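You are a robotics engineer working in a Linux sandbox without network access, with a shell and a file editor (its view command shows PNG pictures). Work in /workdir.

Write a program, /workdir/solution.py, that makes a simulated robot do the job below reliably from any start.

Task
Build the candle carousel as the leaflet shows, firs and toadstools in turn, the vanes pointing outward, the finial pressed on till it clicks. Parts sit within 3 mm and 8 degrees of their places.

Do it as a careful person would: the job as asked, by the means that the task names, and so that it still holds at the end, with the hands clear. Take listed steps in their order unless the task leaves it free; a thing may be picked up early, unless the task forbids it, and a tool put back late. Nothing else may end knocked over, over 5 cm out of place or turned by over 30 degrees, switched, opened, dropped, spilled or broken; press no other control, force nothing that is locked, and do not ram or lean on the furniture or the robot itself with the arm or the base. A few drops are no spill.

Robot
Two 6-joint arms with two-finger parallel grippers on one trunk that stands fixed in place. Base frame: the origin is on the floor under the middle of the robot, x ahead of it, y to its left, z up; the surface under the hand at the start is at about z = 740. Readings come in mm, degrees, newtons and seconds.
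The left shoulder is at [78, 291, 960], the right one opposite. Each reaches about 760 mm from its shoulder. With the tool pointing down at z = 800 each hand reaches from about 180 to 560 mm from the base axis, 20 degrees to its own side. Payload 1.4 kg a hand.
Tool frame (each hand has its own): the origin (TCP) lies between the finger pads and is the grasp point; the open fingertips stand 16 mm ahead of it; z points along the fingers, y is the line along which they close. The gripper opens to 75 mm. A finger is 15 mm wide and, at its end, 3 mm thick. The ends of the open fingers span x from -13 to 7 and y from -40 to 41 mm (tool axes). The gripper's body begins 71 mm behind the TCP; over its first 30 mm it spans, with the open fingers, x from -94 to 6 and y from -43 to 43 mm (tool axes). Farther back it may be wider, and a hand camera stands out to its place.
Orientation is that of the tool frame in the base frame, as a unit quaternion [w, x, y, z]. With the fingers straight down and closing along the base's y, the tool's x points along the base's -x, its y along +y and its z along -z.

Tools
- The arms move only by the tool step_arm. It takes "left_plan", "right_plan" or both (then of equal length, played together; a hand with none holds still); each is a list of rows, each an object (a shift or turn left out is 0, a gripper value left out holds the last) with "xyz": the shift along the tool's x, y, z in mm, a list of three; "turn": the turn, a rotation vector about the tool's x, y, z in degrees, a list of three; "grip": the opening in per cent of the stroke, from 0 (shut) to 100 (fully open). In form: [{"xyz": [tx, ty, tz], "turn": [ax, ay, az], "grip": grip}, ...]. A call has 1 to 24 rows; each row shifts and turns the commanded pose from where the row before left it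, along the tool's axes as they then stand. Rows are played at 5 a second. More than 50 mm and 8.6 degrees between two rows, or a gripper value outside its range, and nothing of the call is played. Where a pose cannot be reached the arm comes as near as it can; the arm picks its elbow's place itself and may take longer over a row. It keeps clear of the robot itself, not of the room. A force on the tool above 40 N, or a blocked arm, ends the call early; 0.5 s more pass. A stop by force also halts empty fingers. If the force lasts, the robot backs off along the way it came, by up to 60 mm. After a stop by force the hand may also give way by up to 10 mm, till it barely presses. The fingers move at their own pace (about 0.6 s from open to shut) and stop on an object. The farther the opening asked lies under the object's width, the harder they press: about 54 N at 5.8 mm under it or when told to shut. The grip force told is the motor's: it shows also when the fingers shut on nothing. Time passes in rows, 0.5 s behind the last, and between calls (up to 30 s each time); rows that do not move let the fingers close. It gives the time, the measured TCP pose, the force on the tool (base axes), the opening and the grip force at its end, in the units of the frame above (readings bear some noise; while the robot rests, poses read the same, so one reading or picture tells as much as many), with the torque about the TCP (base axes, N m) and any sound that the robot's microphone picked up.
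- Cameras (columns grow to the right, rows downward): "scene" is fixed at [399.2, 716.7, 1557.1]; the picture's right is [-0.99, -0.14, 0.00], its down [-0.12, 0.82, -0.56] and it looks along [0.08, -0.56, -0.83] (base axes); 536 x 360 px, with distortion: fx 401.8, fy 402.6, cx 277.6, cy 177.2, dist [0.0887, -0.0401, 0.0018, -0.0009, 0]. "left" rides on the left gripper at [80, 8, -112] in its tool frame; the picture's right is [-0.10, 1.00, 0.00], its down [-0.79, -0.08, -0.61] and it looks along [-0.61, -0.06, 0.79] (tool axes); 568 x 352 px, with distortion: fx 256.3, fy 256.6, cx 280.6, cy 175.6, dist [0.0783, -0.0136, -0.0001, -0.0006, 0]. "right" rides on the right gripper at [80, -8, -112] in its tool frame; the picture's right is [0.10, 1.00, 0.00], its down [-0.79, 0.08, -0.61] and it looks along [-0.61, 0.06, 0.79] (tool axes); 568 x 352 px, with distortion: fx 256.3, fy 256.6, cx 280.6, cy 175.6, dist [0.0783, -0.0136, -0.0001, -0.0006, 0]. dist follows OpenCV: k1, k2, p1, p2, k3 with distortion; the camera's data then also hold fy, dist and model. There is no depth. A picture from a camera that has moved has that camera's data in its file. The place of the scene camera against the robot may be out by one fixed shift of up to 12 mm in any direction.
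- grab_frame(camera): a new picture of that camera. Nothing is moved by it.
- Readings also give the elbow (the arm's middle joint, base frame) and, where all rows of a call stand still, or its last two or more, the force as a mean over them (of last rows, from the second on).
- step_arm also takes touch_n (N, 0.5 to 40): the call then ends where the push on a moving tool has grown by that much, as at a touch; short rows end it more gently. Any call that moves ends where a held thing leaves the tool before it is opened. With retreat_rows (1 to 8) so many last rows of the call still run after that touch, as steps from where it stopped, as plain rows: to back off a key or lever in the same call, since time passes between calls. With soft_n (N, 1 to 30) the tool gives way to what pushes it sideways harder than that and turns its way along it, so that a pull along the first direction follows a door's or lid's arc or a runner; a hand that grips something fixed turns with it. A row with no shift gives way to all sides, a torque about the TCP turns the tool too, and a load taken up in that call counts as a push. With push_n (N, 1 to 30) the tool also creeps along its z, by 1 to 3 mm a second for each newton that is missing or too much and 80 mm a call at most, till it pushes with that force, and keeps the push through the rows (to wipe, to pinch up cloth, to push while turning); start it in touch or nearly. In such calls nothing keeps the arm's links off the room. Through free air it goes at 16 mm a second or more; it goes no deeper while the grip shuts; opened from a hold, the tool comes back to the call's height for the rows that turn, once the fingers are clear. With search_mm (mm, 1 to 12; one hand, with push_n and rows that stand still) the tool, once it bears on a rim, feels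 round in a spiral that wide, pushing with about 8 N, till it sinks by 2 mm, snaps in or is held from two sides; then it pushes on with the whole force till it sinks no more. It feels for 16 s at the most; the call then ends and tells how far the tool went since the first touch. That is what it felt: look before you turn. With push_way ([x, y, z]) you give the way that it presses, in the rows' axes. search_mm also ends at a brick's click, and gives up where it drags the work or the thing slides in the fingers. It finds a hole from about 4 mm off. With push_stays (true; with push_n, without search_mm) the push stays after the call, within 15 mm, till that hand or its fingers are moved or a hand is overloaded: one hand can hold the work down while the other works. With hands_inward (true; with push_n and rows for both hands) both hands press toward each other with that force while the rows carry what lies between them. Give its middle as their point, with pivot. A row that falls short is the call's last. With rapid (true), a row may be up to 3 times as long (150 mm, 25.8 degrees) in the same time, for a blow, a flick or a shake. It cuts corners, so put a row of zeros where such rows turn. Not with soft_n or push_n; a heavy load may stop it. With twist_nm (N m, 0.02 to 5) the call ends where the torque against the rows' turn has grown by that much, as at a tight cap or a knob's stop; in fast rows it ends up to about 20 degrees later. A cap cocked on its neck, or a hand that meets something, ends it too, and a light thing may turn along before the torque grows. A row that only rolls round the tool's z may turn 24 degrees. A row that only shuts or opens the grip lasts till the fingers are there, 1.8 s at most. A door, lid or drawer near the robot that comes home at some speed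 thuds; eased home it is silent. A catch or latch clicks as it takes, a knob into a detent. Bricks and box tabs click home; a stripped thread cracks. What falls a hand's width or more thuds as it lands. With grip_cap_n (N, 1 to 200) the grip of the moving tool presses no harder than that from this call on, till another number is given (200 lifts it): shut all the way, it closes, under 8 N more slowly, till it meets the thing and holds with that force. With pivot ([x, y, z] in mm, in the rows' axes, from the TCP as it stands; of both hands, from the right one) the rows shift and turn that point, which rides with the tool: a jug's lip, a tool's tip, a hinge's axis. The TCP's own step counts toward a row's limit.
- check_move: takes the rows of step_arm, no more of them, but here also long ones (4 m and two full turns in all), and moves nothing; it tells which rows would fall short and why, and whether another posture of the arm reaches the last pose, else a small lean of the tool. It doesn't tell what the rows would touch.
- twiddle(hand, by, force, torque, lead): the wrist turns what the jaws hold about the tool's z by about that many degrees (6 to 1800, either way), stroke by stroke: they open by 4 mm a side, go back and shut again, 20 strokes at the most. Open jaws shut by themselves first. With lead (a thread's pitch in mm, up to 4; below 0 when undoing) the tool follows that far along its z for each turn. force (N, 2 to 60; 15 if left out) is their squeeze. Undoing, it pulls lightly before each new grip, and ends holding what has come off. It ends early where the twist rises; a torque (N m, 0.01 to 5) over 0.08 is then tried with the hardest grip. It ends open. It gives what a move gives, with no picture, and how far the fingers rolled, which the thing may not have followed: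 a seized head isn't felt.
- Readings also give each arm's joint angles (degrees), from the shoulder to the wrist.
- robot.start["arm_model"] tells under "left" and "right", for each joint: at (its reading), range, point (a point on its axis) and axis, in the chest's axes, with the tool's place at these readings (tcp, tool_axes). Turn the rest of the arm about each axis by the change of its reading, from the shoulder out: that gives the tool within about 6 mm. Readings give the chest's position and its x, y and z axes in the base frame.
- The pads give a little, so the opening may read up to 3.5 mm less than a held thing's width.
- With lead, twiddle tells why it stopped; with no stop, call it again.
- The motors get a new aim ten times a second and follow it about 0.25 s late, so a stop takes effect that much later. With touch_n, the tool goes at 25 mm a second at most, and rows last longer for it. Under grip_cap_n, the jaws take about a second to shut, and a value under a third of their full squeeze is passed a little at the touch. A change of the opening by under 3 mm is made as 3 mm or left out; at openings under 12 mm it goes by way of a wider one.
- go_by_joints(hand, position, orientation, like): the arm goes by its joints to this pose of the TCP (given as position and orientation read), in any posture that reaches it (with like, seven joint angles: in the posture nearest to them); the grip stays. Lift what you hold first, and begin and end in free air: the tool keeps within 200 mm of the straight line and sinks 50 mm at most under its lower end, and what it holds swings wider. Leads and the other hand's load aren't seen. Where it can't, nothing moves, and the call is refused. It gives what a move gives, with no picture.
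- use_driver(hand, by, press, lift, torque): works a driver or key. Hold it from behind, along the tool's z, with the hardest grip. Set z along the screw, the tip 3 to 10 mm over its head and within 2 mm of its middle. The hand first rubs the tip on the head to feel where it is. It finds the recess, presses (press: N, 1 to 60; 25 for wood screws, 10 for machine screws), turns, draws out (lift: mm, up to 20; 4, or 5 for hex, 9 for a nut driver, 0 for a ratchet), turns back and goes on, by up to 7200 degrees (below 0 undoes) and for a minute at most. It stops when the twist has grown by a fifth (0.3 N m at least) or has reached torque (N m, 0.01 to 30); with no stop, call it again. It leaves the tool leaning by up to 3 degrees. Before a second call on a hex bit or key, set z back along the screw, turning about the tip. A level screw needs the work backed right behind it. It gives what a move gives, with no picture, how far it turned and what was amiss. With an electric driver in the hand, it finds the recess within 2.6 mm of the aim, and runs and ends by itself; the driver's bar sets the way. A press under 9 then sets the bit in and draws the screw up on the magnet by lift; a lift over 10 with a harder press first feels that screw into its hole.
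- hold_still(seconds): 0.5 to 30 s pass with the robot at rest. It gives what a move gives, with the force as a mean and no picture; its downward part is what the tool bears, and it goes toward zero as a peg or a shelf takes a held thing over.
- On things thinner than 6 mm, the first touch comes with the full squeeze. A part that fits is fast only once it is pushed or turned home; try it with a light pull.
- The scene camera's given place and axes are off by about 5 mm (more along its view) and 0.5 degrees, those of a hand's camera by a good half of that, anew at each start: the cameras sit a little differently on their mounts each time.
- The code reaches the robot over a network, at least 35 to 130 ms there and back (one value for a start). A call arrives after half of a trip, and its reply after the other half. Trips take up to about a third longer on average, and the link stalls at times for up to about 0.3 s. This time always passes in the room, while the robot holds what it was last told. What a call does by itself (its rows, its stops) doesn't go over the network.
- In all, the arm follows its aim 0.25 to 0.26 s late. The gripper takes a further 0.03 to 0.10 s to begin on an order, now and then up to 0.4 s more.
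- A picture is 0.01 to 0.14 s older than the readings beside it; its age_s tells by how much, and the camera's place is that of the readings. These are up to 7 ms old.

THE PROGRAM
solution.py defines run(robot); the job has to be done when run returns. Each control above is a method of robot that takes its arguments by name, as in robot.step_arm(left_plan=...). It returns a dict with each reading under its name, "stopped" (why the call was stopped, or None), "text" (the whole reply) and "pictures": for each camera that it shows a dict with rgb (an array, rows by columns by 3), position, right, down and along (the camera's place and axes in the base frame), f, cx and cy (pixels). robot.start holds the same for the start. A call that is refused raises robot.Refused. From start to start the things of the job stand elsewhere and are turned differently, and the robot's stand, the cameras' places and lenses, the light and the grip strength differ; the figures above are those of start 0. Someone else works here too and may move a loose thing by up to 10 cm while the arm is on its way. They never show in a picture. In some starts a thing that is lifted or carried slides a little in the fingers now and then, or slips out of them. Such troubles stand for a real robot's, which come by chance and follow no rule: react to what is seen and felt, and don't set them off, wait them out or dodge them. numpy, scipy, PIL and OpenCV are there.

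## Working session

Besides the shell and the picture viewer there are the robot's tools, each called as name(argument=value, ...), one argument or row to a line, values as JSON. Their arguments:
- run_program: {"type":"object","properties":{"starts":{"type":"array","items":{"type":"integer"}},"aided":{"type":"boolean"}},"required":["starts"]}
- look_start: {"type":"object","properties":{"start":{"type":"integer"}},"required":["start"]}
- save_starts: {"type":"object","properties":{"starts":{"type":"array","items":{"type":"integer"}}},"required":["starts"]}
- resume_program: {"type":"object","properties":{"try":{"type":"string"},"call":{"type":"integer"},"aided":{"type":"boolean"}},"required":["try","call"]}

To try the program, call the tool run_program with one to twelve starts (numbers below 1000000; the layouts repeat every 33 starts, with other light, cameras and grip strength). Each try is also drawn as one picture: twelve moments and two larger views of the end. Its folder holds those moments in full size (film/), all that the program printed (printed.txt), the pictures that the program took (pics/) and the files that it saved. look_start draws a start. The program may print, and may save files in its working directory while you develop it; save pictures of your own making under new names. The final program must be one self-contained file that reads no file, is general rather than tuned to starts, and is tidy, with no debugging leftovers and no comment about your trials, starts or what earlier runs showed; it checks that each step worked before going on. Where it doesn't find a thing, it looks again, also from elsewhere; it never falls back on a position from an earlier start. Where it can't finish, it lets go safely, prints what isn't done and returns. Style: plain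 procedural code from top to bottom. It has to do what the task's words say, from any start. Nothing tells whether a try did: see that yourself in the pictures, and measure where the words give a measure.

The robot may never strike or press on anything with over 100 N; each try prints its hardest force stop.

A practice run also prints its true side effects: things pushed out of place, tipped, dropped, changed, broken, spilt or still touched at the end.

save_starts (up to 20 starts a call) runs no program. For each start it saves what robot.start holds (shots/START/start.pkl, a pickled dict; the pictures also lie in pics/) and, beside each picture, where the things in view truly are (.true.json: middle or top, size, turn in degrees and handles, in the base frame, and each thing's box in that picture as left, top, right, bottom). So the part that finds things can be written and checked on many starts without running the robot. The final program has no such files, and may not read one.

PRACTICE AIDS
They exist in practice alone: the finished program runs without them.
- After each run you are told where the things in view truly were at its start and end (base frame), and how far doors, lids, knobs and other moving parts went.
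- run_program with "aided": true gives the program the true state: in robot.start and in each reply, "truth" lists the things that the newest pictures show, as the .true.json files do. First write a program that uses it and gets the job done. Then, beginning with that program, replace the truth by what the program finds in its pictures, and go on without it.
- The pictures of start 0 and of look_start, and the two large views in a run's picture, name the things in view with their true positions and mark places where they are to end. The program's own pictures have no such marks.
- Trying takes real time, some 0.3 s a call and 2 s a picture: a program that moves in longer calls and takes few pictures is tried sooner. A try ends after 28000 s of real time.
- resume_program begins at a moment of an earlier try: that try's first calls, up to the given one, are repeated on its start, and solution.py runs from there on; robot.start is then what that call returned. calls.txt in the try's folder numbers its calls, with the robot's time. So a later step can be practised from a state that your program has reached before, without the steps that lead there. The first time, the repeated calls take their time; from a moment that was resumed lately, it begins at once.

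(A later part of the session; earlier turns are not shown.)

```bash
cd /workdir; ls; wc -l src/*.py exp.py dev.py; cat build.sh; cat src/a_base.py src/b_models.py
```

```text
__pycache__
ba.py
ba27.pkl
build.sh
cal27.pkl
cal27.py
cams10.pkl
cams27.pkl
cams27b.pkl
crop.py
dev.py
ds.py
ex.py
exp.py
geo.json
geo0.json
kin.py
lg.py
lib.py
ll.sh
mk.py
mont.py
old
pics
runs
shots
solution.py
src
start0
t.py
tr.py
tr2.py
v
vis.py
  213 src/a_base.py
  114 src/b_models.py
  184 src/c_vision.py
  106 src/d_arm.py
  179 src/e_move.py
  172 src/f_look.py
  110 src/h_plan.py
   98 exp.py
   98 dev.py
 1274 total
#!/bin/bash
cat /workdir/src/[a-z]_*.py > /workdir/lib.py
"""Builds the candle carousel with two arms and their hand cameras.

All poses are 4 x 4 matrices in the kit's frame: its origin is on the mat under the middle of the carousel's base,
x points away from the robot and z up. Lengths are in mm and angles in degrees.
"""
from types import SimpleNamespace as Bag

import cv2
import numpy as np
from scipy.spatial import ConvexHull, cKDTree
from scipy.spatial.transform import Rotation

X, Y, UP = np.eye(3)
RANDOM = np.random.default_rng(0)


# ---------------------------------------------------------------- poses

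def norm(v):
    return np.linalg.norm(v, axis=-1)


def unit(v):
    v = np.asarray(v, float)
    return v / np.maximum(norm(v), 1e-12)[..., None]


def angle(a, b):
    return np.degrees(np.arccos(np.clip((unit(a) * unit(b)).sum(-1), -1, 1)))


def frame(shift=(0, 0, 0), R=np.eye(3)):
    T = np.zeros(np.broadcast_shapes(np.shape(shift)[:-1], np.shape(R)[:-2]) + (4, 4))
    T[..., :3, :3], T[..., :3, 3], T[..., 3, 3] = R, shift, 1
    return T


def turn(vector):
    """The pure rotation about a rotation vector."""
    vector = np.array(vector, float)
    R = Rotation.from_rotvec(vector.reshape(-1, 3), degrees=True).as_matrix()
    return frame(R=R.reshape(vector.shape + (3,)))


def spin(degrees, axis=UP):
    return turn(np.multiply.outer(degrees, axis))


def turn_vector(T):
    return Rotation.from_matrix(T[..., :3, :3].reshape(-1, 3, 3)).as_rotvec(degrees=True).reshape(T.shape[:-2] + (3,))


def inv(T):
    R = np.swapaxes(T[..., :3, :3], -1, -2)
    return frame(-(R @ T[..., :3, 3:])[..., 0], R)


def apply(T, points):
    points = np.asarray(points, float)
    if points.ndim == 1:
        return T[..., :3, :3] @ points + T[..., :3, 3]
    return points @ np.swapaxes(T[..., :3, :3], -1, -2) + T[..., None, :3, 3]


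def nudged(T, step, pivot=(0, 0, 0)):
    """The pose shifted and turned by a six-vector in the outer axes, about one of its own points."""
    centre = apply(T, pivot)
    return frame(centre + step[..., :3]) @ turn(step[..., 3:]) @ frame(-centre) @ T


def offset(T, goal, pivot=(0, 0, 0)):
    """The six-vector that nudges a pose onto a goal."""
    return np.concatenate([apply(goal, pivot) - apply(T, pivot), turn_vector(goal @ inv(T))], -1)


def grid(*values):
    """All combinations of the values, one array for each."""
    return [a.ravel() for a in np.meshgrid(*values, indexing='ij')]


# ---------------------------------------------------------------- shapes
# A shape has convex solids, for hiding and collisions, and samples of its edges, for matching with pictures.
# An edge sample is a row: point, tangent, the normals of the faces to its left and right, their materials,
# whether it shows from the front too, and its length.

WOOD, MAT, RED, GREEN, WHITE, GOLD, DARK, ANY = range(8)


def ring(radius, count, z=0, phase=0):
    a = np.radians(phase) + np.arange(count) * 2 * np.pi / count
    return np.c_[radius * np.cos(a), radius * np.sin(a), np.full(count, float(z))]


def rectangle(length, width):
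    return np.array([(-length, -width), (length, -width), (length, width), (-length, width)]) / 2


def pieces_along(length, step):
    return max(1, int(round(length / step)))


def edge(a, b, normals, materials, shows, step):
    count = pieces_along(norm(b - a), step)
    rest = np.r_[unit(b - a), np.ravel(normals), materials, shows, norm(b - a) / count]
    return np.c_[a + np.outer((np.arange(count) + 0.5) / count, b - a), np.tile(rest, (count, 1))]


def piece(edges=(), solids=()):
    return Bag(edges=np.concatenate([np.zeros((0, 16)), *edges]), solids=list(solids))


def lathe(profile, materials, step=1.5):
    """A turned body. The profile runs upward as (radius, height); materials has one entry for each band."""
    profile = np.array([(0, profile[0][1]), *profile, (0, profile[-1][1])], float)
    materials = np.broadcast_to(materials, len(profile) - 1)
    along = unit(np.diff(profile, axis=0))
    edges, solids = [], []

    def normals(band, count, phase=0):
        return ring(along[band, 1], count, -along[band, 0], phase)

    for k, ((r0, z0), (r1, z1)) in enumerate(zip(profile, profile[1:])):
        if k and r0:
            count = max(16, pieces_along(2 * np.pi * r0, step))
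            shows = along[k] @ along[k - 1] < 0.75 or materials[k] != materials[k - 1]
            rest = np.tile([materials[k], materials[k - 1], shows, 2 * np.pi * r0 / count], (count, 1))
            edges.append(np.c_[ring(r0, count, z0), ring(1, count, 0, 90), normals(k, count), normals(k - 1, count), rest])
        if z1 > z0:
            length = np.hypot(r1 - r0, z1 - z0)
            count = pieces_along(length, step)
            rest = np.c_[ring(along[k, 0], 40, along[k, 1]), normals(k, 40, -4.5), normals(k, 40, 4.5),
                         np.tile([materials[k], materials[k], 0, length / count], (40, 1))]
            for share in (np.arange(count) + 0.5) / count:
                edges.append(np.c_[ring(r0 + share * (r1 - r0), 40, z0 + share * (z1 - z0)), rest])
            sides = 12 if max(r0, r1) < 20 else 24
            solids.append(np.r_[ring(r0, sides, z0), ring(r1, sides, z1)])
    return piece(edges, solids)


def prism(outline, z0, z1, top=WOOD, side=WOOD, step=2.0):
    """An upright prism over a convex outline that runs anticlockwise."""
    low, high = (np.c_[np.asarray(outline)[:, :2], np.full(len(outline), z)] for z in (z0, z1))
    out = np.cross(unit(low - np.roll(low, 1, 0)), UP)
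    edges = []
    for k in range(len(low)):
        edges += [edge(high[k - 1], high[k], (UP, out[k]), (top, side), 1, step),
                  edge(low[k - 1], low[k], (out[k], -UP), (side, top), 1, step),
                  edge(low[k - 1], high[k - 1], (out[k - 1], out[k]), (side, side), out[k - 1] @ out[k] < 0.6, step)]
    return piece(edges, [np.r_[low, high]])


def loft(sections, material, step=1.5):
    """A body through convex cross-sections that run anticlockwise as seen from the last one."""
    here = np.array(sections, float)
    ahead = np.roll(here, -1, 1)
    sides = unit(np.cross(ahead[1:] - here[:-1], here[1:] - ahead[:-1]))
    end = np.broadcast_to(unit(np.cross(here[0, 1] - here[0, 0], here[0, 2] - here[0, 1])), sides[:1].shape)
    faces = np.concatenate([-end, sides, end])
    edges = []
    for i, k in np.ndindex(here.shape[:2]):
        edges.append(edge(here[i, k], ahead[i, k], (faces[i + 1, k], faces[i, k]), (material, material), 0, step))
        if i:
            edges.append(edge(here[i - 1, k], here[i, k], (faces[i, k - 1], faces[i, k]), (material, material), 0, step))
    return piece(edges, [np.r_[a, b] for a, b in zip(here, here[1:])])


def patch(outline, z, inside, outside, facing=1):
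    """A hole or a print in a level face that looks up (1) or down (-1)."""
    corners = np.c_[np.asarray(outline)[::facing, :2], np.full(len(outline), z)]
    return piece([edge(corners[k - 1], corners[k], [facing * UP] * 2, (inside, outside), 1, 1.2)
                  for k in range(len(corners))])


def hole(diameter, z, outside=WOOD, facing=1):
    return patch(ring(diameter / 2 / np.cos(np.pi / 16), 16), z, DARK, outside, facing)


def placed(body, T):
    edges = body.edges.copy()
    edges[:, :3] = apply(T, edges[:, :3])
    edges[:, 3:12] = (edges[:, 3:12].reshape(-1, 3, 3) @ T[:3, :3].T).reshape(-1, 9)
    return Bag(edges=edges, solids=[apply(T, solid) for solid in body.solids])


def at(x, y, z=0):
    return frame((x, y, z))


def block(xs, ys, zs):
    return np.transpose(grid(xs, ys, zs)).astype(float)


def skin(solids, step=2.5):
    """Points about so far apart on the surface of solids."""
    faces = np.concatenate([solid[ConvexHull(solid).simplices] for solid in solids])
    area = norm(np.cross(faces[:, 1] - faces[:, 0], faces[:, 2] - faces[:, 0])) / 2
    faces = np.repeat(faces, np.ceil(4 * area / step ** 2).astype(int), axis=0)
    points = np.r_[np.concatenate(solids), np.einsum('nk,nkj->nj', RANDOM.dirichlet([1, 1, 1], len(faces)), faces)]
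    return points[np.unique(np.round(points / step), axis=0, return_index=True)[1]]


def shape(*pieces, flat=()):
    """Joins pieces into one shape; those under flat add their edges only."""
    solids = [solid for p in pieces for solid in p.solids]
    hulls = [np.unique(ConvexHull(solid).equations.round(4), axis=0) for solid in solids]
    most = max(map(len, hulls))
    middles = np.array([(solid.min(0) + solid.max(0)) / 2 for solid in solids])
    corners = np.concatenate(solids)
    centre = (corners.min(0) + corners.max(0)) / 2
    return Bag(edges=np.concatenate([p.edges for p in (*pieces, *flat)]), solids=solids, skin=skin(solids),
               planes=np.array([hull[np.arange(most) % len(hull)] for hull in hulls]), middles=middles,
               radii=np.array([norm(solid - middle).max() for solid, middle in zip(solids, middles)]),
               corners=corners[ConvexHull(corners).vertices], middle=centre, radius=norm(corners - centre).max())


# ---------------------------------------------------------------- the kit, its parts and the grippers

TABLE_Z = -9.0
MAT_X, MAT_Y = (-213.3, 115.6), (-399.6, 399.6)
BASE_TOP = 17.7
CUPS = ring(76.15, 4, 0, 45)
PILLAR_HOLES = [at(0, -68), at(0, 68)]
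FIGURE_RACK = [at(-63.3, y) for y in (184, 238, 292, 346)]
VANE_BLOCKS = [at(x, y) for x in (-63.3, 2.7, 68.7) for y in (-165.2, -285.2)]
CANDLE_RACK = [at(-163.3, y) for y in (-75, -25, 25, 75)]
PILLAR_RACK = [at(36.7, y, 1) for y in (297, 353)]
SPINDLE_BLOCK = at(36.7, 200)


def kit_shape():
    cup = [lathe([(10.35, BASE_TOP), (10.35, 29.7)], GOLD), hole(13.9, 29.7, GOLD)]
    vane_block = [prism(rectangle(20, 20), 0, 14), patch(rectangle(6.1, 6.1), 14, DARK, WOOD)]
    return shape(
        prism(ring(95.3 / np.cos(np.pi / 8), 8, 0, 22.5), 0, BASE_TOP, WOOD, GREEN),
        lathe([(7.8, BASE_TOP), (7.8, 29.6)], GOLD), hole(5.4, 29.6, GOLD),
        *[placed(p, frame(place)) for p in cup for place in CUPS],
        *[placed(hole(7.6, BASE_TOP), T) for T in PILLAR_HOLES],
        *[placed(prism(rectangle(10, 50), 0, 5), spin(a) @ at(101, 0)) for a in (0, 90, 180, 270)],
        placed(prism(rectangle(24.2, 210), 0, 10), at(-63.3, 265)), *[placed(hole(6.1, 10), T) for T in FIGURE_RACK],
        placed(prism(rectangle(40, 40), 0, 20), SPINDLE_BLOCK), placed(hole(6.3, 20), SPINDLE_BLOCK),
        placed(prism(rectangle(28, 200), 0, 10), at(-163.3, 0)),
        placed(prism(rectangle(26.2, 90), 0, 14), at(36.7, 325)),
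        *[placed(p, T) for p in vane_block for T in VANE_BLOCKS],
        flat=[prism(block(MAT_X, MAT_Y, 0)[[0, 2, 3, 1]], TABLE_Z, 0, MAT, MAT, step=6)])


def turntable_shape():
    profile = [(1.3, 0), (2.87, 2), (2.87, 26), (48, 26), (48, 33.8), (8.8, 33.8), (6.9, 40),
               (6.9, 80.2), (4.4, 85), (2.87, 85), (2.87, 148), (1.3, 150)]
    return shape(lathe(profile, [GOLD] * 3 + [RED, RED, WHITE] + [WOOD] * 4 + [GOLD] * 3),
                 *[placed(hole(5.6, 33.8, WHITE), frame(place)) for place in ring(33, 4)])


def fir_shape():
    profile = [(2, 0), (2.66, 1), (2.66, 7.5), (5.8, 7.5), (5.8, 18.1), (12.2, 18.1), (6.9, 30.2), (10.2, 30.2),
               (5, 41.2), (7.7, 41.2), (0.4, 54.4)]
    return shape(lathe(profile, [ANY] * 5 + [GREEN] * 7))


def toadstool_shape():
    profile = [(2, 0), (2.66, 1), (2.66, 7.4), (7, 7.4), (6.9, 27.5), (12.4, 27.5), (12.4, 30.2), (11.4, 32),
               (9.3, 36), (5.3, 38.8), (0.5, 40)]
    return shape(lathe(profile, [ANY] * 3 + [WHITE] * 2 + [RED] * 7))


def pillar_shape():
    return shape(lathe([(2.5, 0), (3.4, 1), (3.4, 13), (8.5, 13), (8.5, 24.6), (5.6, 31), (7.3, 45), (7.55, 60),
                        (7.3, 77), (5.5, 92), (7.95, 98.2), (7.95, 107.7), (2.88, 107.7), (2.88, 118.8),
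                        (2.2, 119.8)], WOOD))


def candle_shape():
    return shape(lathe([(5.9, 0), (6.9, 1.5), (6.9, 56), (1.1, 64)], RED))


def beam_shape():
    half = np.array([(78, -9), (81, -6), (81, 6), (78, 9)])
    holes = [placed(hole(diameter, z, RED, facing), at(x, 0))
             for x, diameter in ((-68, 6.25), (0, 7.2), (68, 6.25)) for z, facing in ((9, 1), (0, -1))]
    return shape(prism(np.r_[half, -half], 0, 9, RED, RED), *holes)


def hub_shape():
    profile = [(7, 0), (7, 12), (37, 12), (37, 24), (7, 24), (5, 40), (2.6, 40), (2.6, 47), (1.9, 48)]
    socket = patch(rectangle(6.16, 6.16), 24, DARK, WOOD)
    return shape(lathe(profile, [WOOD, WOOD, RED, RED] + [WOOD] * 6),
                 *[placed(socket, spin(a) @ at(28, 0)) for a in range(0, 360, 60)])


BLADE = at(0, 0, 20) @ spin(25, X)


def vane_shape():
    half = np.array([(5.8, -4.3), (24.2, -11.1), (66, -18.1), (73.1, -11.1)])
    blade = prism(np.r_[half, [(75.1, 0)], half[::-1] * (1, -1)], -1, 1, WOOD, ANY)
    star = ring(8.6, 10, 0, 90) * np.tile([1, 0.42], 5)[:, None] + 56 * X
    return shape(prism(rectangle(5.5, 5.5), 0, 13.4, step=1), prism(rectangle(11.6, 11.6), 13.4, 27, step=1),
                 *[placed(p, BLADE) for p in (blade, patch(star, 1, RED, WOOD), patch(star, -1, RED, WOOD, -1))])


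def finial_shape():
    a = np.radians(np.arange(-80, 81, 10))
    return shape(lathe(np.c_[11 * np.cos(a), 11 + 11 * np.sin(a)], GOLD))


def finger_shape(side):
    """One finger in the tool's frame with the gripper shut."""
    sections = [[(far, side * inner, z), (7.8, side * inner, z), (7.8, side * outer, z),
                 (far, side * (inner + 2.5), z)][::side]
                for z, far, inner, outer in ((-55.5, -78.8, 1.9, 24.3), (-36, -51.3, 2.7, 16.5),
                                             (-12.9, -29.4, 0.7, 6.8), (13.6, -4.6, -0.45, 2.15))]
    return shape(loft(sections, DARK), piece(solids=[block((-97, 8), (0, side * 28), (-72, -55))]))


def palm_shape():
    """The gripper's body, the wrist and the camera on its stalk, in the tool's frame."""
    wrist = np.r_[ring(36, 8, -200), ring(36, 8, -100)] - 44 * X
    return shape(piece(solids=[block((-97, 8), (-52, 52), (-101, -65)), wrist, block((-20, 80), (-16, 16), (-136, -116)),
                               block((72, 104), (-24, 24), (-138, -106))]))


KIT = kit_shape()
SHAPES = dict(turntable=turntable_shape(), fir=fir_shape(), toadstool=toadstool_shape(), pillar=pillar_shape(),
              candle=candle_shape(), beam=beam_shape(), hub=hub_shape(), vane=vane_shape(), finial=finial_shape())
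FINGERS = {side: finger_shape(side) for side in (-1, 1)}
PALM = palm_shape()
STAND = shape(piece(solids=[block((-90, 163), (-420, 420), (800, 858))]))
```

```bash
cd /workdir; cat src/c_vision.py src/d_arm.py
```

```text
# ---------------------------------------------------------------- matching shapes with pictures
# A node is a pose relative to its parent (or to the kit), with or without a shape.

def node(T, parent=None, shape=None, **more):
    return Bag(T=np.array(T, float), parent=parent, shape=shape, **more)


def world(n):
    return n.T if n.parent is None else world(n.parent) @ n.T


def set_world(n, T):
    n.T = T if n.parent is None else inv(world(n.parent)) @ T


def lineage(n):
    return [] if n is None else [id(n)] + lineage(n.parent)


def project(view, points):
    """Pixels of points that are given in the camera's frame."""
    xy = np.clip(points[..., :2] / np.maximum(points[..., 2:], 1), -1.6, 1.6)
    x, y = xy[..., 0], xy[..., 1]
    k1, k2, p1, p2 = view.distortion[:4]
    r = np.minimum(x * x + y * y, 2.6)
    gain = 1 + k1 * r + k2 * r * r
    return np.stack([x * gain + 2 * p1 * x * y + p2 * (r + 2 * x * x),
                     y * gain + p1 * (r + 2 * y * y) + 2 * p2 * x * y], -1) * view.focal + view.centre


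def pixels(view, points):
    return project(view, apply(inv(world(view.camera)), points))


def in_picture(view, uv, margin=4):
    return ((uv > margin) & (uv < view.size - 1 - margin)).all(-1)


def rays(view, uv):
    matrix = np.r_[np.c_[np.diag(view.focal), view.centre], [UP]]
    xy = cv2.undistortPoints(np.array(uv, float).reshape(-1, 1, 2), matrix, view.distortion)[:, 0]
    return unit(np.c_[xy, np.ones(len(xy))]) @ world(view.camera)[:3, :3].T


def eye(view):
    return world(view.camera)[:3, 3]


def sample(image, uv):
    return cv2.remap(image, uv.astype(np.float32), None, cv2.INTER_LINEAR, borderMode=cv2.BORDER_REPLICATE)


def hidden(origin, points, body, grow):
    """Which of the points a body, grown by so much, hides from the origin."""
    back = inv(world(body))
    origin = apply(back, origin)
    ways = apply(back, points) - origin
    lengths, ways = norm(ways), unit(ways)
    middles, radii = body.shape.middles - origin, body.shape.radii + grow
    along = ways @ middles.T
    ray, solid = np.nonzero(((middles ** 2).sum(1) - along ** 2 < radii ** 2) & (along - radii < lengths[:, None]))
    planes = body.shape.planes[solid]
    slope = np.einsum('nfj,nj->nf', planes[..., :3], ways[ray])
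    meet = (grow - planes[..., :3] @ origin - planes[..., 3]) / np.where(abs(slope) < 1e-9, 1e-9, slope)
    enter, leave = np.where(slope < 0, meet, 0).max(1), np.where(slope < 0, 1e9, meet).min(1)
    result = np.zeros(len(points), bool)
    result[ray[(enter > 0) & (enter < leave) & (enter < lengths[ray] - 0.2 - 4 * max(grow, 0))]] = True
    return result


def in_sight(origin, points, bodies, own=None):
    seen = np.ones(len(points), bool)
    ways = unit(points - origin)
    for body in bodies:
        middle = apply(world(body), body.shape.middle) - origin
        near = seen & (middle @ middle - (ways @ middle) ** 2 < (body.shape.radius + 3) ** 2)
        if near.any():
            seen[near] = ~hidden(origin, points[near], body, -0.15 if body is own else getattr(body, 'doubt', 0.3))
    return seen


def contour(view, body, scene, spacing=2.0):
    """The visible edge samples of a body in a view, about so many pixels apart."""
    edges = body.shape.edges
    to_camera = inv(world(view.camera)) @ world(body)
    to_eye = unit(inv(to_camera)[:3, 3] - edges[:, :3])
    left, right = (to_eye * edges[:, 6:9]).sum(1), (to_eye * edges[:, 9:12]).sum(1)
    index = np.nonzero(((left > 0) != (right > 0)) | ((edges[:, 14] > 0) & (left > 0.12) & (right > 0.12)))[0]
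    points = apply(to_camera, edges[index, :3])
    uv = project(view, points)
    tangent = 5 * (project(view, points + 0.2 * edges[index, 3:6] @ to_camera[:3, :3].T) - uv)
    usable = (points[:, 2] > 15) & in_picture(view, uv)
    run = np.cumsum(np.minimum(norm(tangent) * edges[index, 15] * usable, spacing)) / spacing
    usable &= np.diff(np.floor(np.r_[0, run + 1e-6])) > 0
    usable[usable] = in_sight(eye(view), apply(world(body), edges[index[usable], :3]), [*view.blockers, *scene], body)
    index, tangent = index[usable], unit(tangent[usable])
    return Bag(view=view, body=body, index=index, points=edges[index, :3], uv=uv[usable],
               normal=np.c_[-tangent[:, 1], tangent[:, 0]],
               left=np.where(left[index] > 0, edges[index, 12], ANY).astype(int),
               right=np.where(right[index] > 0, edges[index, 13], ANY).astype(int))


def nearby_edges(line, reach):
    """The likeliest picture edges across each sample of a contour: offsets in pixels, and scores from 0 to 1."""
    view, normal = line.view, line.normal[:, None]
    steps = np.arange(-reach - 2, reach + 2.01, 0.5)
    across = line.uv[:, None] + normal * steps[:, None]
    colours = sum(sample(view.image, across + k * normal[..., ::-1] * (1, -1)) for k in (-1, 0, 1)) / 3
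    change = colours[:, 5:-3] - colours[:, 3:-5]
    grey = change.mean(2)
    slope = np.sqrt(grey ** 2 + 3 * ((change - grey[..., None]) ** 2).sum(2))
    before, here, after = slope[:, :-2], slope[:, 1:-1], slope[:, 2:]
    contrast = here / (0.06 * colours[:, 5:-5].mean(2) + 3)
    scores = np.where((here >= before) & (here > after), contrast ** 2 / (1 + contrast ** 2), 0)
    if view.likeness is not None:
        for material, side in ((line.left, -1), (line.right, 1)):
            u, v = np.clip(np.round(across[:, 5:-5] + side * 1.8 * normal).astype(int), 0, view.size - 1).T
            scores = scores * view.likeness[material, v, u].T
    offsets = steps[5:-5] + 0.25 * (before - after) / np.minimum(before - 2 * here + after, -1e-6)
    best = np.argsort(-scores, axis=1)[:, :4]
    return np.take_along_axis(offsets, best, 1), np.take_along_axis(scores, best, 1)


def spread(shift, tilt, T=np.eye(4)):
    """The covariance of a pose that is known within so many mm and degrees along the axes of T."""
    axes = np.kron(np.eye(2), T[:3, :3])
    return axes @ np.diag(np.r_[shift * np.ones(3), tilt * np.ones(3)] ** 2) @ axes.T


def loose(n, covariance, pivot=(0, 0, 0)):
    """Lets a fit move a node from where it is now."""
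    return Bag(node=n, weight=np.linalg.inv(covariance), pivot=pivot, prior=n.T.copy())


def fit(pairs, unknowns, scene, widths=(4, 2, 1.2), noise=1.5):
    """Moves the loose nodes until the edges of the (view, body) pairs lie on those of the pictures.

    The widths say how many pixels off the edges may be in each round. Returns the contours, each with how well
    its samples match, and the weight matrix of the result.
    """
    slots = {id(u.node): slice(6 * k, 6 * k + 6) for k, u in enumerate(unknowns)}
    size = 6 * len(unknowns)
    for width in widths:
        lines = [contour(view, body, scene, 2 if width < 2.5 else 3) for view, body in pairs]
        lines = [line for line in lines if len(line.uv) > 2]
        for line in lines:
            line.offsets, line.scores = nearby_edges(line, int(np.ceil(2 * width + 1)))
        for sigma in width * np.array([1, 1, 0.8, 0.65]):
            weight, pull = np.zeros((size, size)), np.zeros(size)
            pivots = {id(u.node): apply(world(u.node), u.pivot) for u in unknowns}
            for u in unknowns:
                slot = slots[id(u.node)]
                weight[slot, slot] = u.weight
                pull[slot] = u.weight @ offset(world(u.node), world(node(u.prior, u.node.parent)), u.pivot)
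            for line in lines:
                camera, places = world(line.view.camera), apply(world(line.body), line.points)
                seen = apply(inv(camera), places)
                misses = line.offsets - ((project(line.view, seen) - line.uv) * line.normal).sum(1)[:, None]
                odds = line.scores * np.exp(-0.5 * (misses / sigma) ** 2)
                line.match = odds.max(1)
                odds /= odds.sum(1, keepdims=True) + 0.15
                line.trust = odds.sum(1) / (noise * max(1, 0.7 * sigma)) ** 2
                line.miss = (odds * misses).sum(1) / (odds.sum(1) + 1e-9)
                gain = line.normal * line.view.focal / seen[:, 2:]
                line.way = np.c_[gain, -(gain * seen[:, :2]).sum(1) / seen[:, 2]] @ camera[:3, :3].T
                line.slopes = np.zeros((len(places), size))
                moving = lineage(line.body)
                for key in (set(moving) ^ set(lineage(line.view.camera))) & set(slots):
                    slope = np.c_[line.way, np.radians(np.cross(places - pivots[key], line.way))]
                    line.slopes[:, slots[key]] = slope if key in moving else -slope
                weight += line.slopes.T * line.trust @ line.slopes
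                pull += line.slopes.T * line.trust @ line.miss
            step = np.linalg.solve(weight, pull) if size else pull
            for u in sorted(unknowns, key=lambda u: -len(lineage(u.node))):
                set_world(u.node, nudged(world(u.node), step[slots[id(u.node)]], u.pivot))
    return lines, weight


def agreement(lines, body=None):
    """How well the contours (of one body) match their pictures, from 0 to 1, and how many samples say so."""
    match = np.concatenate([[]] + [line.match for line in lines if body is None or line.body is body])
    return match.sum() / max(len(match), 1), len(match)


# ---------------------------------------------------------------- the arms
# Joints are counted from the pose with the upper arm upright and the rest pointing straight ahead.

JOINT_LIMITS = np.array([(-115, 115), (-75, 110), (-60, 79), (-83, 83), (-72, 72), (-112, 112)])
UPPER_ARM, FOREARM, WRIST_LINK = 264.0, np.array([245.0, 0, 60]), 74.0
FLANGE = at(166.3, 0, -44) @ spin(90, Y)


def links(q):
    """The frames of the shoulder, the elbow, the forearm's end, the wrist and the tool on the arm's foot."""
    shoulder = spin(q[..., 0]) @ at(20, 0) @ spin(q[..., 1], Y)
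    elbow = shoulder @ at(0, 0, UPPER_ARM) @ spin(q[..., 2], Y)
    end = elbow @ frame(FOREARM) @ spin(q[..., 3], Y)
    wrist = end @ at(WRIST_LINK, 0) @ spin(q[..., 4])
    return shoulder, elbow, end, wrist, wrist @ spin(q[..., 5], X) @ FLANGE


def solve_joints(tool):
    """The joint angles for poses of the tool on the arm's foot; NaN where the arm is too short."""
    wrist = tool @ inv(FLANGE)
    x, y, z = np.moveaxis(wrist[..., :3, 3], -1, 0)
    heading = np.arctan2(y, x)
    R = spin(-np.degrees(heading)) @ wrist
    slope = np.arctan2(-R[..., 2, 0], R[..., 0, 0])
    out, up = np.hypot(x, y) - 20 - WRIST_LINK * np.cos(slope), z + WRIST_LINK * np.sin(slope)
    length = norm(FOREARM)
    with np.errstate(invalid='ignore'):
        bend = np.arccos((out ** 2 + up ** 2 - UPPER_ARM ** 2 - length ** 2) / (2 * UPPER_ARM * length))
    lean = np.arctan2(out, up) - np.arctan2(length * np.sin(bend), UPPER_ARM + length * np.cos(bend))
    elbow = bend - np.arctan2(FOREARM[0], FOREARM[2])
    return np.degrees(np.stack([heading, lean, elbow, slope - lean - elbow, np.arcsin(np.clip(R[..., 1, 0], -1, 1)),
                                np.arctan2(-R[..., 1, 2], R[..., 1, 1])], -1))


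def joint_room(q):
    """How many degrees the tightest joint has left; below zero where the pose is out of reach."""
    return np.nan_to_num(np.minimum(q - JOINT_LIMITS[:, 0], JOINT_LIMITS[:, 1] - q).min(-1), nan=-99)


def read_pose(reply, name):
    w, x, y, z = reply[name + '_orientation']
    return frame(reply[name + '_position'], Rotation.from_quat([x, y, z, w]).as_matrix())


def new_hand(start, name, side):
    """All that is known about one arm.

    q and aim are its read and its commanded joints; origin is its foot in the kit's frame; errors are the offsets
    of its joints and of that origin, learned from the sightings of the kit; fix is what the last sighting left over.
    """
    picture = start['pictures'][name]
    axes = Rotation.from_matrix(np.transpose([picture['right'], picture['down'], picture['along']])).as_matrix()
    foot = frame(np.add(start['chest position'], (60, 300 * side, 0)))
    q = solve_joints(inv(foot) @ read_pose(start, name))
    return Bag(name=name, side=side, foot=foot, q=q, aim=q.copy(), gap=start[name + '_finger_gap'], held=None,
               mount=inv(read_pose(start, name)) @ frame(picture['position'], axes), origin=at(-480, -70, -749) @ foot,
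               errors=np.zeros(12), doubt=np.diag(ERROR_SPREAD ** 2), sightings=[], fix=np.eye(4), colours=None)


# ---------------------------------------------------------------- where the hands truly are

ERROR_SPREAD = np.array([3, 3, 3, 3, 3, 3, 60, 60, 15, 0.4, 0.4, 5])
UNEXPLAINED = np.diag([1.0] * 3 + [0.22] * 3) ** 2


def modelled_pose(hand, q, errors):
    return nudged(hand.origin, errors[..., 6:]) @ links(q + errors[..., :6])[-1]


def tool_pose(hand, q=None):
    return modelled_pose(hand, hand.q if q is None else q, hand.errors) @ hand.fix


def joints_for(hand, tool):
    return solve_joints(inv(nudged(hand.origin, hand.errors[6:])) @ tool @ inv(hand.fix)) - hand.errors[:6]


def error_slopes(hand, q):
    """The modelled poses for rows of joints, and how they change with each of the arm's errors."""
    poses = modelled_pose(hand, q[:, None], hand.errors + 0.01 * np.eye(13, 12, -1))
    return poses[:, 0], np.swapaxes(offset(poses[:, :1], poses[:, 1:]), 1, 2) / 0.01


def learn_errors(hand, tool, weight):
    """Adds a sighting of the tool's true pose and fits the arm's errors to all sightings."""
    hand.sightings.append((hand.q, tool, weight @ np.linalg.inv(np.eye(6) + UNEXPLAINED @ weight)))
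    q, tools, weights = map(np.array, zip(*hand.sightings))
    for _ in range(3):
        poses, slopes = error_slopes(hand, q)
        misses = offset(poses, tools)
        trust = weights / (1 + np.einsum('ni,nij,nj->n', misses, weights, misses) / 200)[:, None, None]
        hand.doubt = np.linalg.inv(np.einsum('nia,nij,njb->ab', slopes, trust, slopes) + np.diag(ERROR_SPREAD ** -2.0))
        hand.errors = hand.errors + hand.doubt @ (np.einsum('nia,nij,nj->a', slopes, trust, misses)
                                                  - hand.errors / ERROR_SPREAD ** 2)
    hand.fix = inv(modelled_pose(hand, hand.q, hand.errors)) @ tool


def other(job, hand):
    return next(h for h in job.hands if h is not hand)


def gripper_nodes(hand, tool, doubt):
    fingers = [node(at(0, side * hand.gap / 2), tool, FINGERS[side], doubt=doubt) for side in (-1, 1)]
    return [*fingers, node(np.eye(4), tool, PALM, doubt=doubt)]
```

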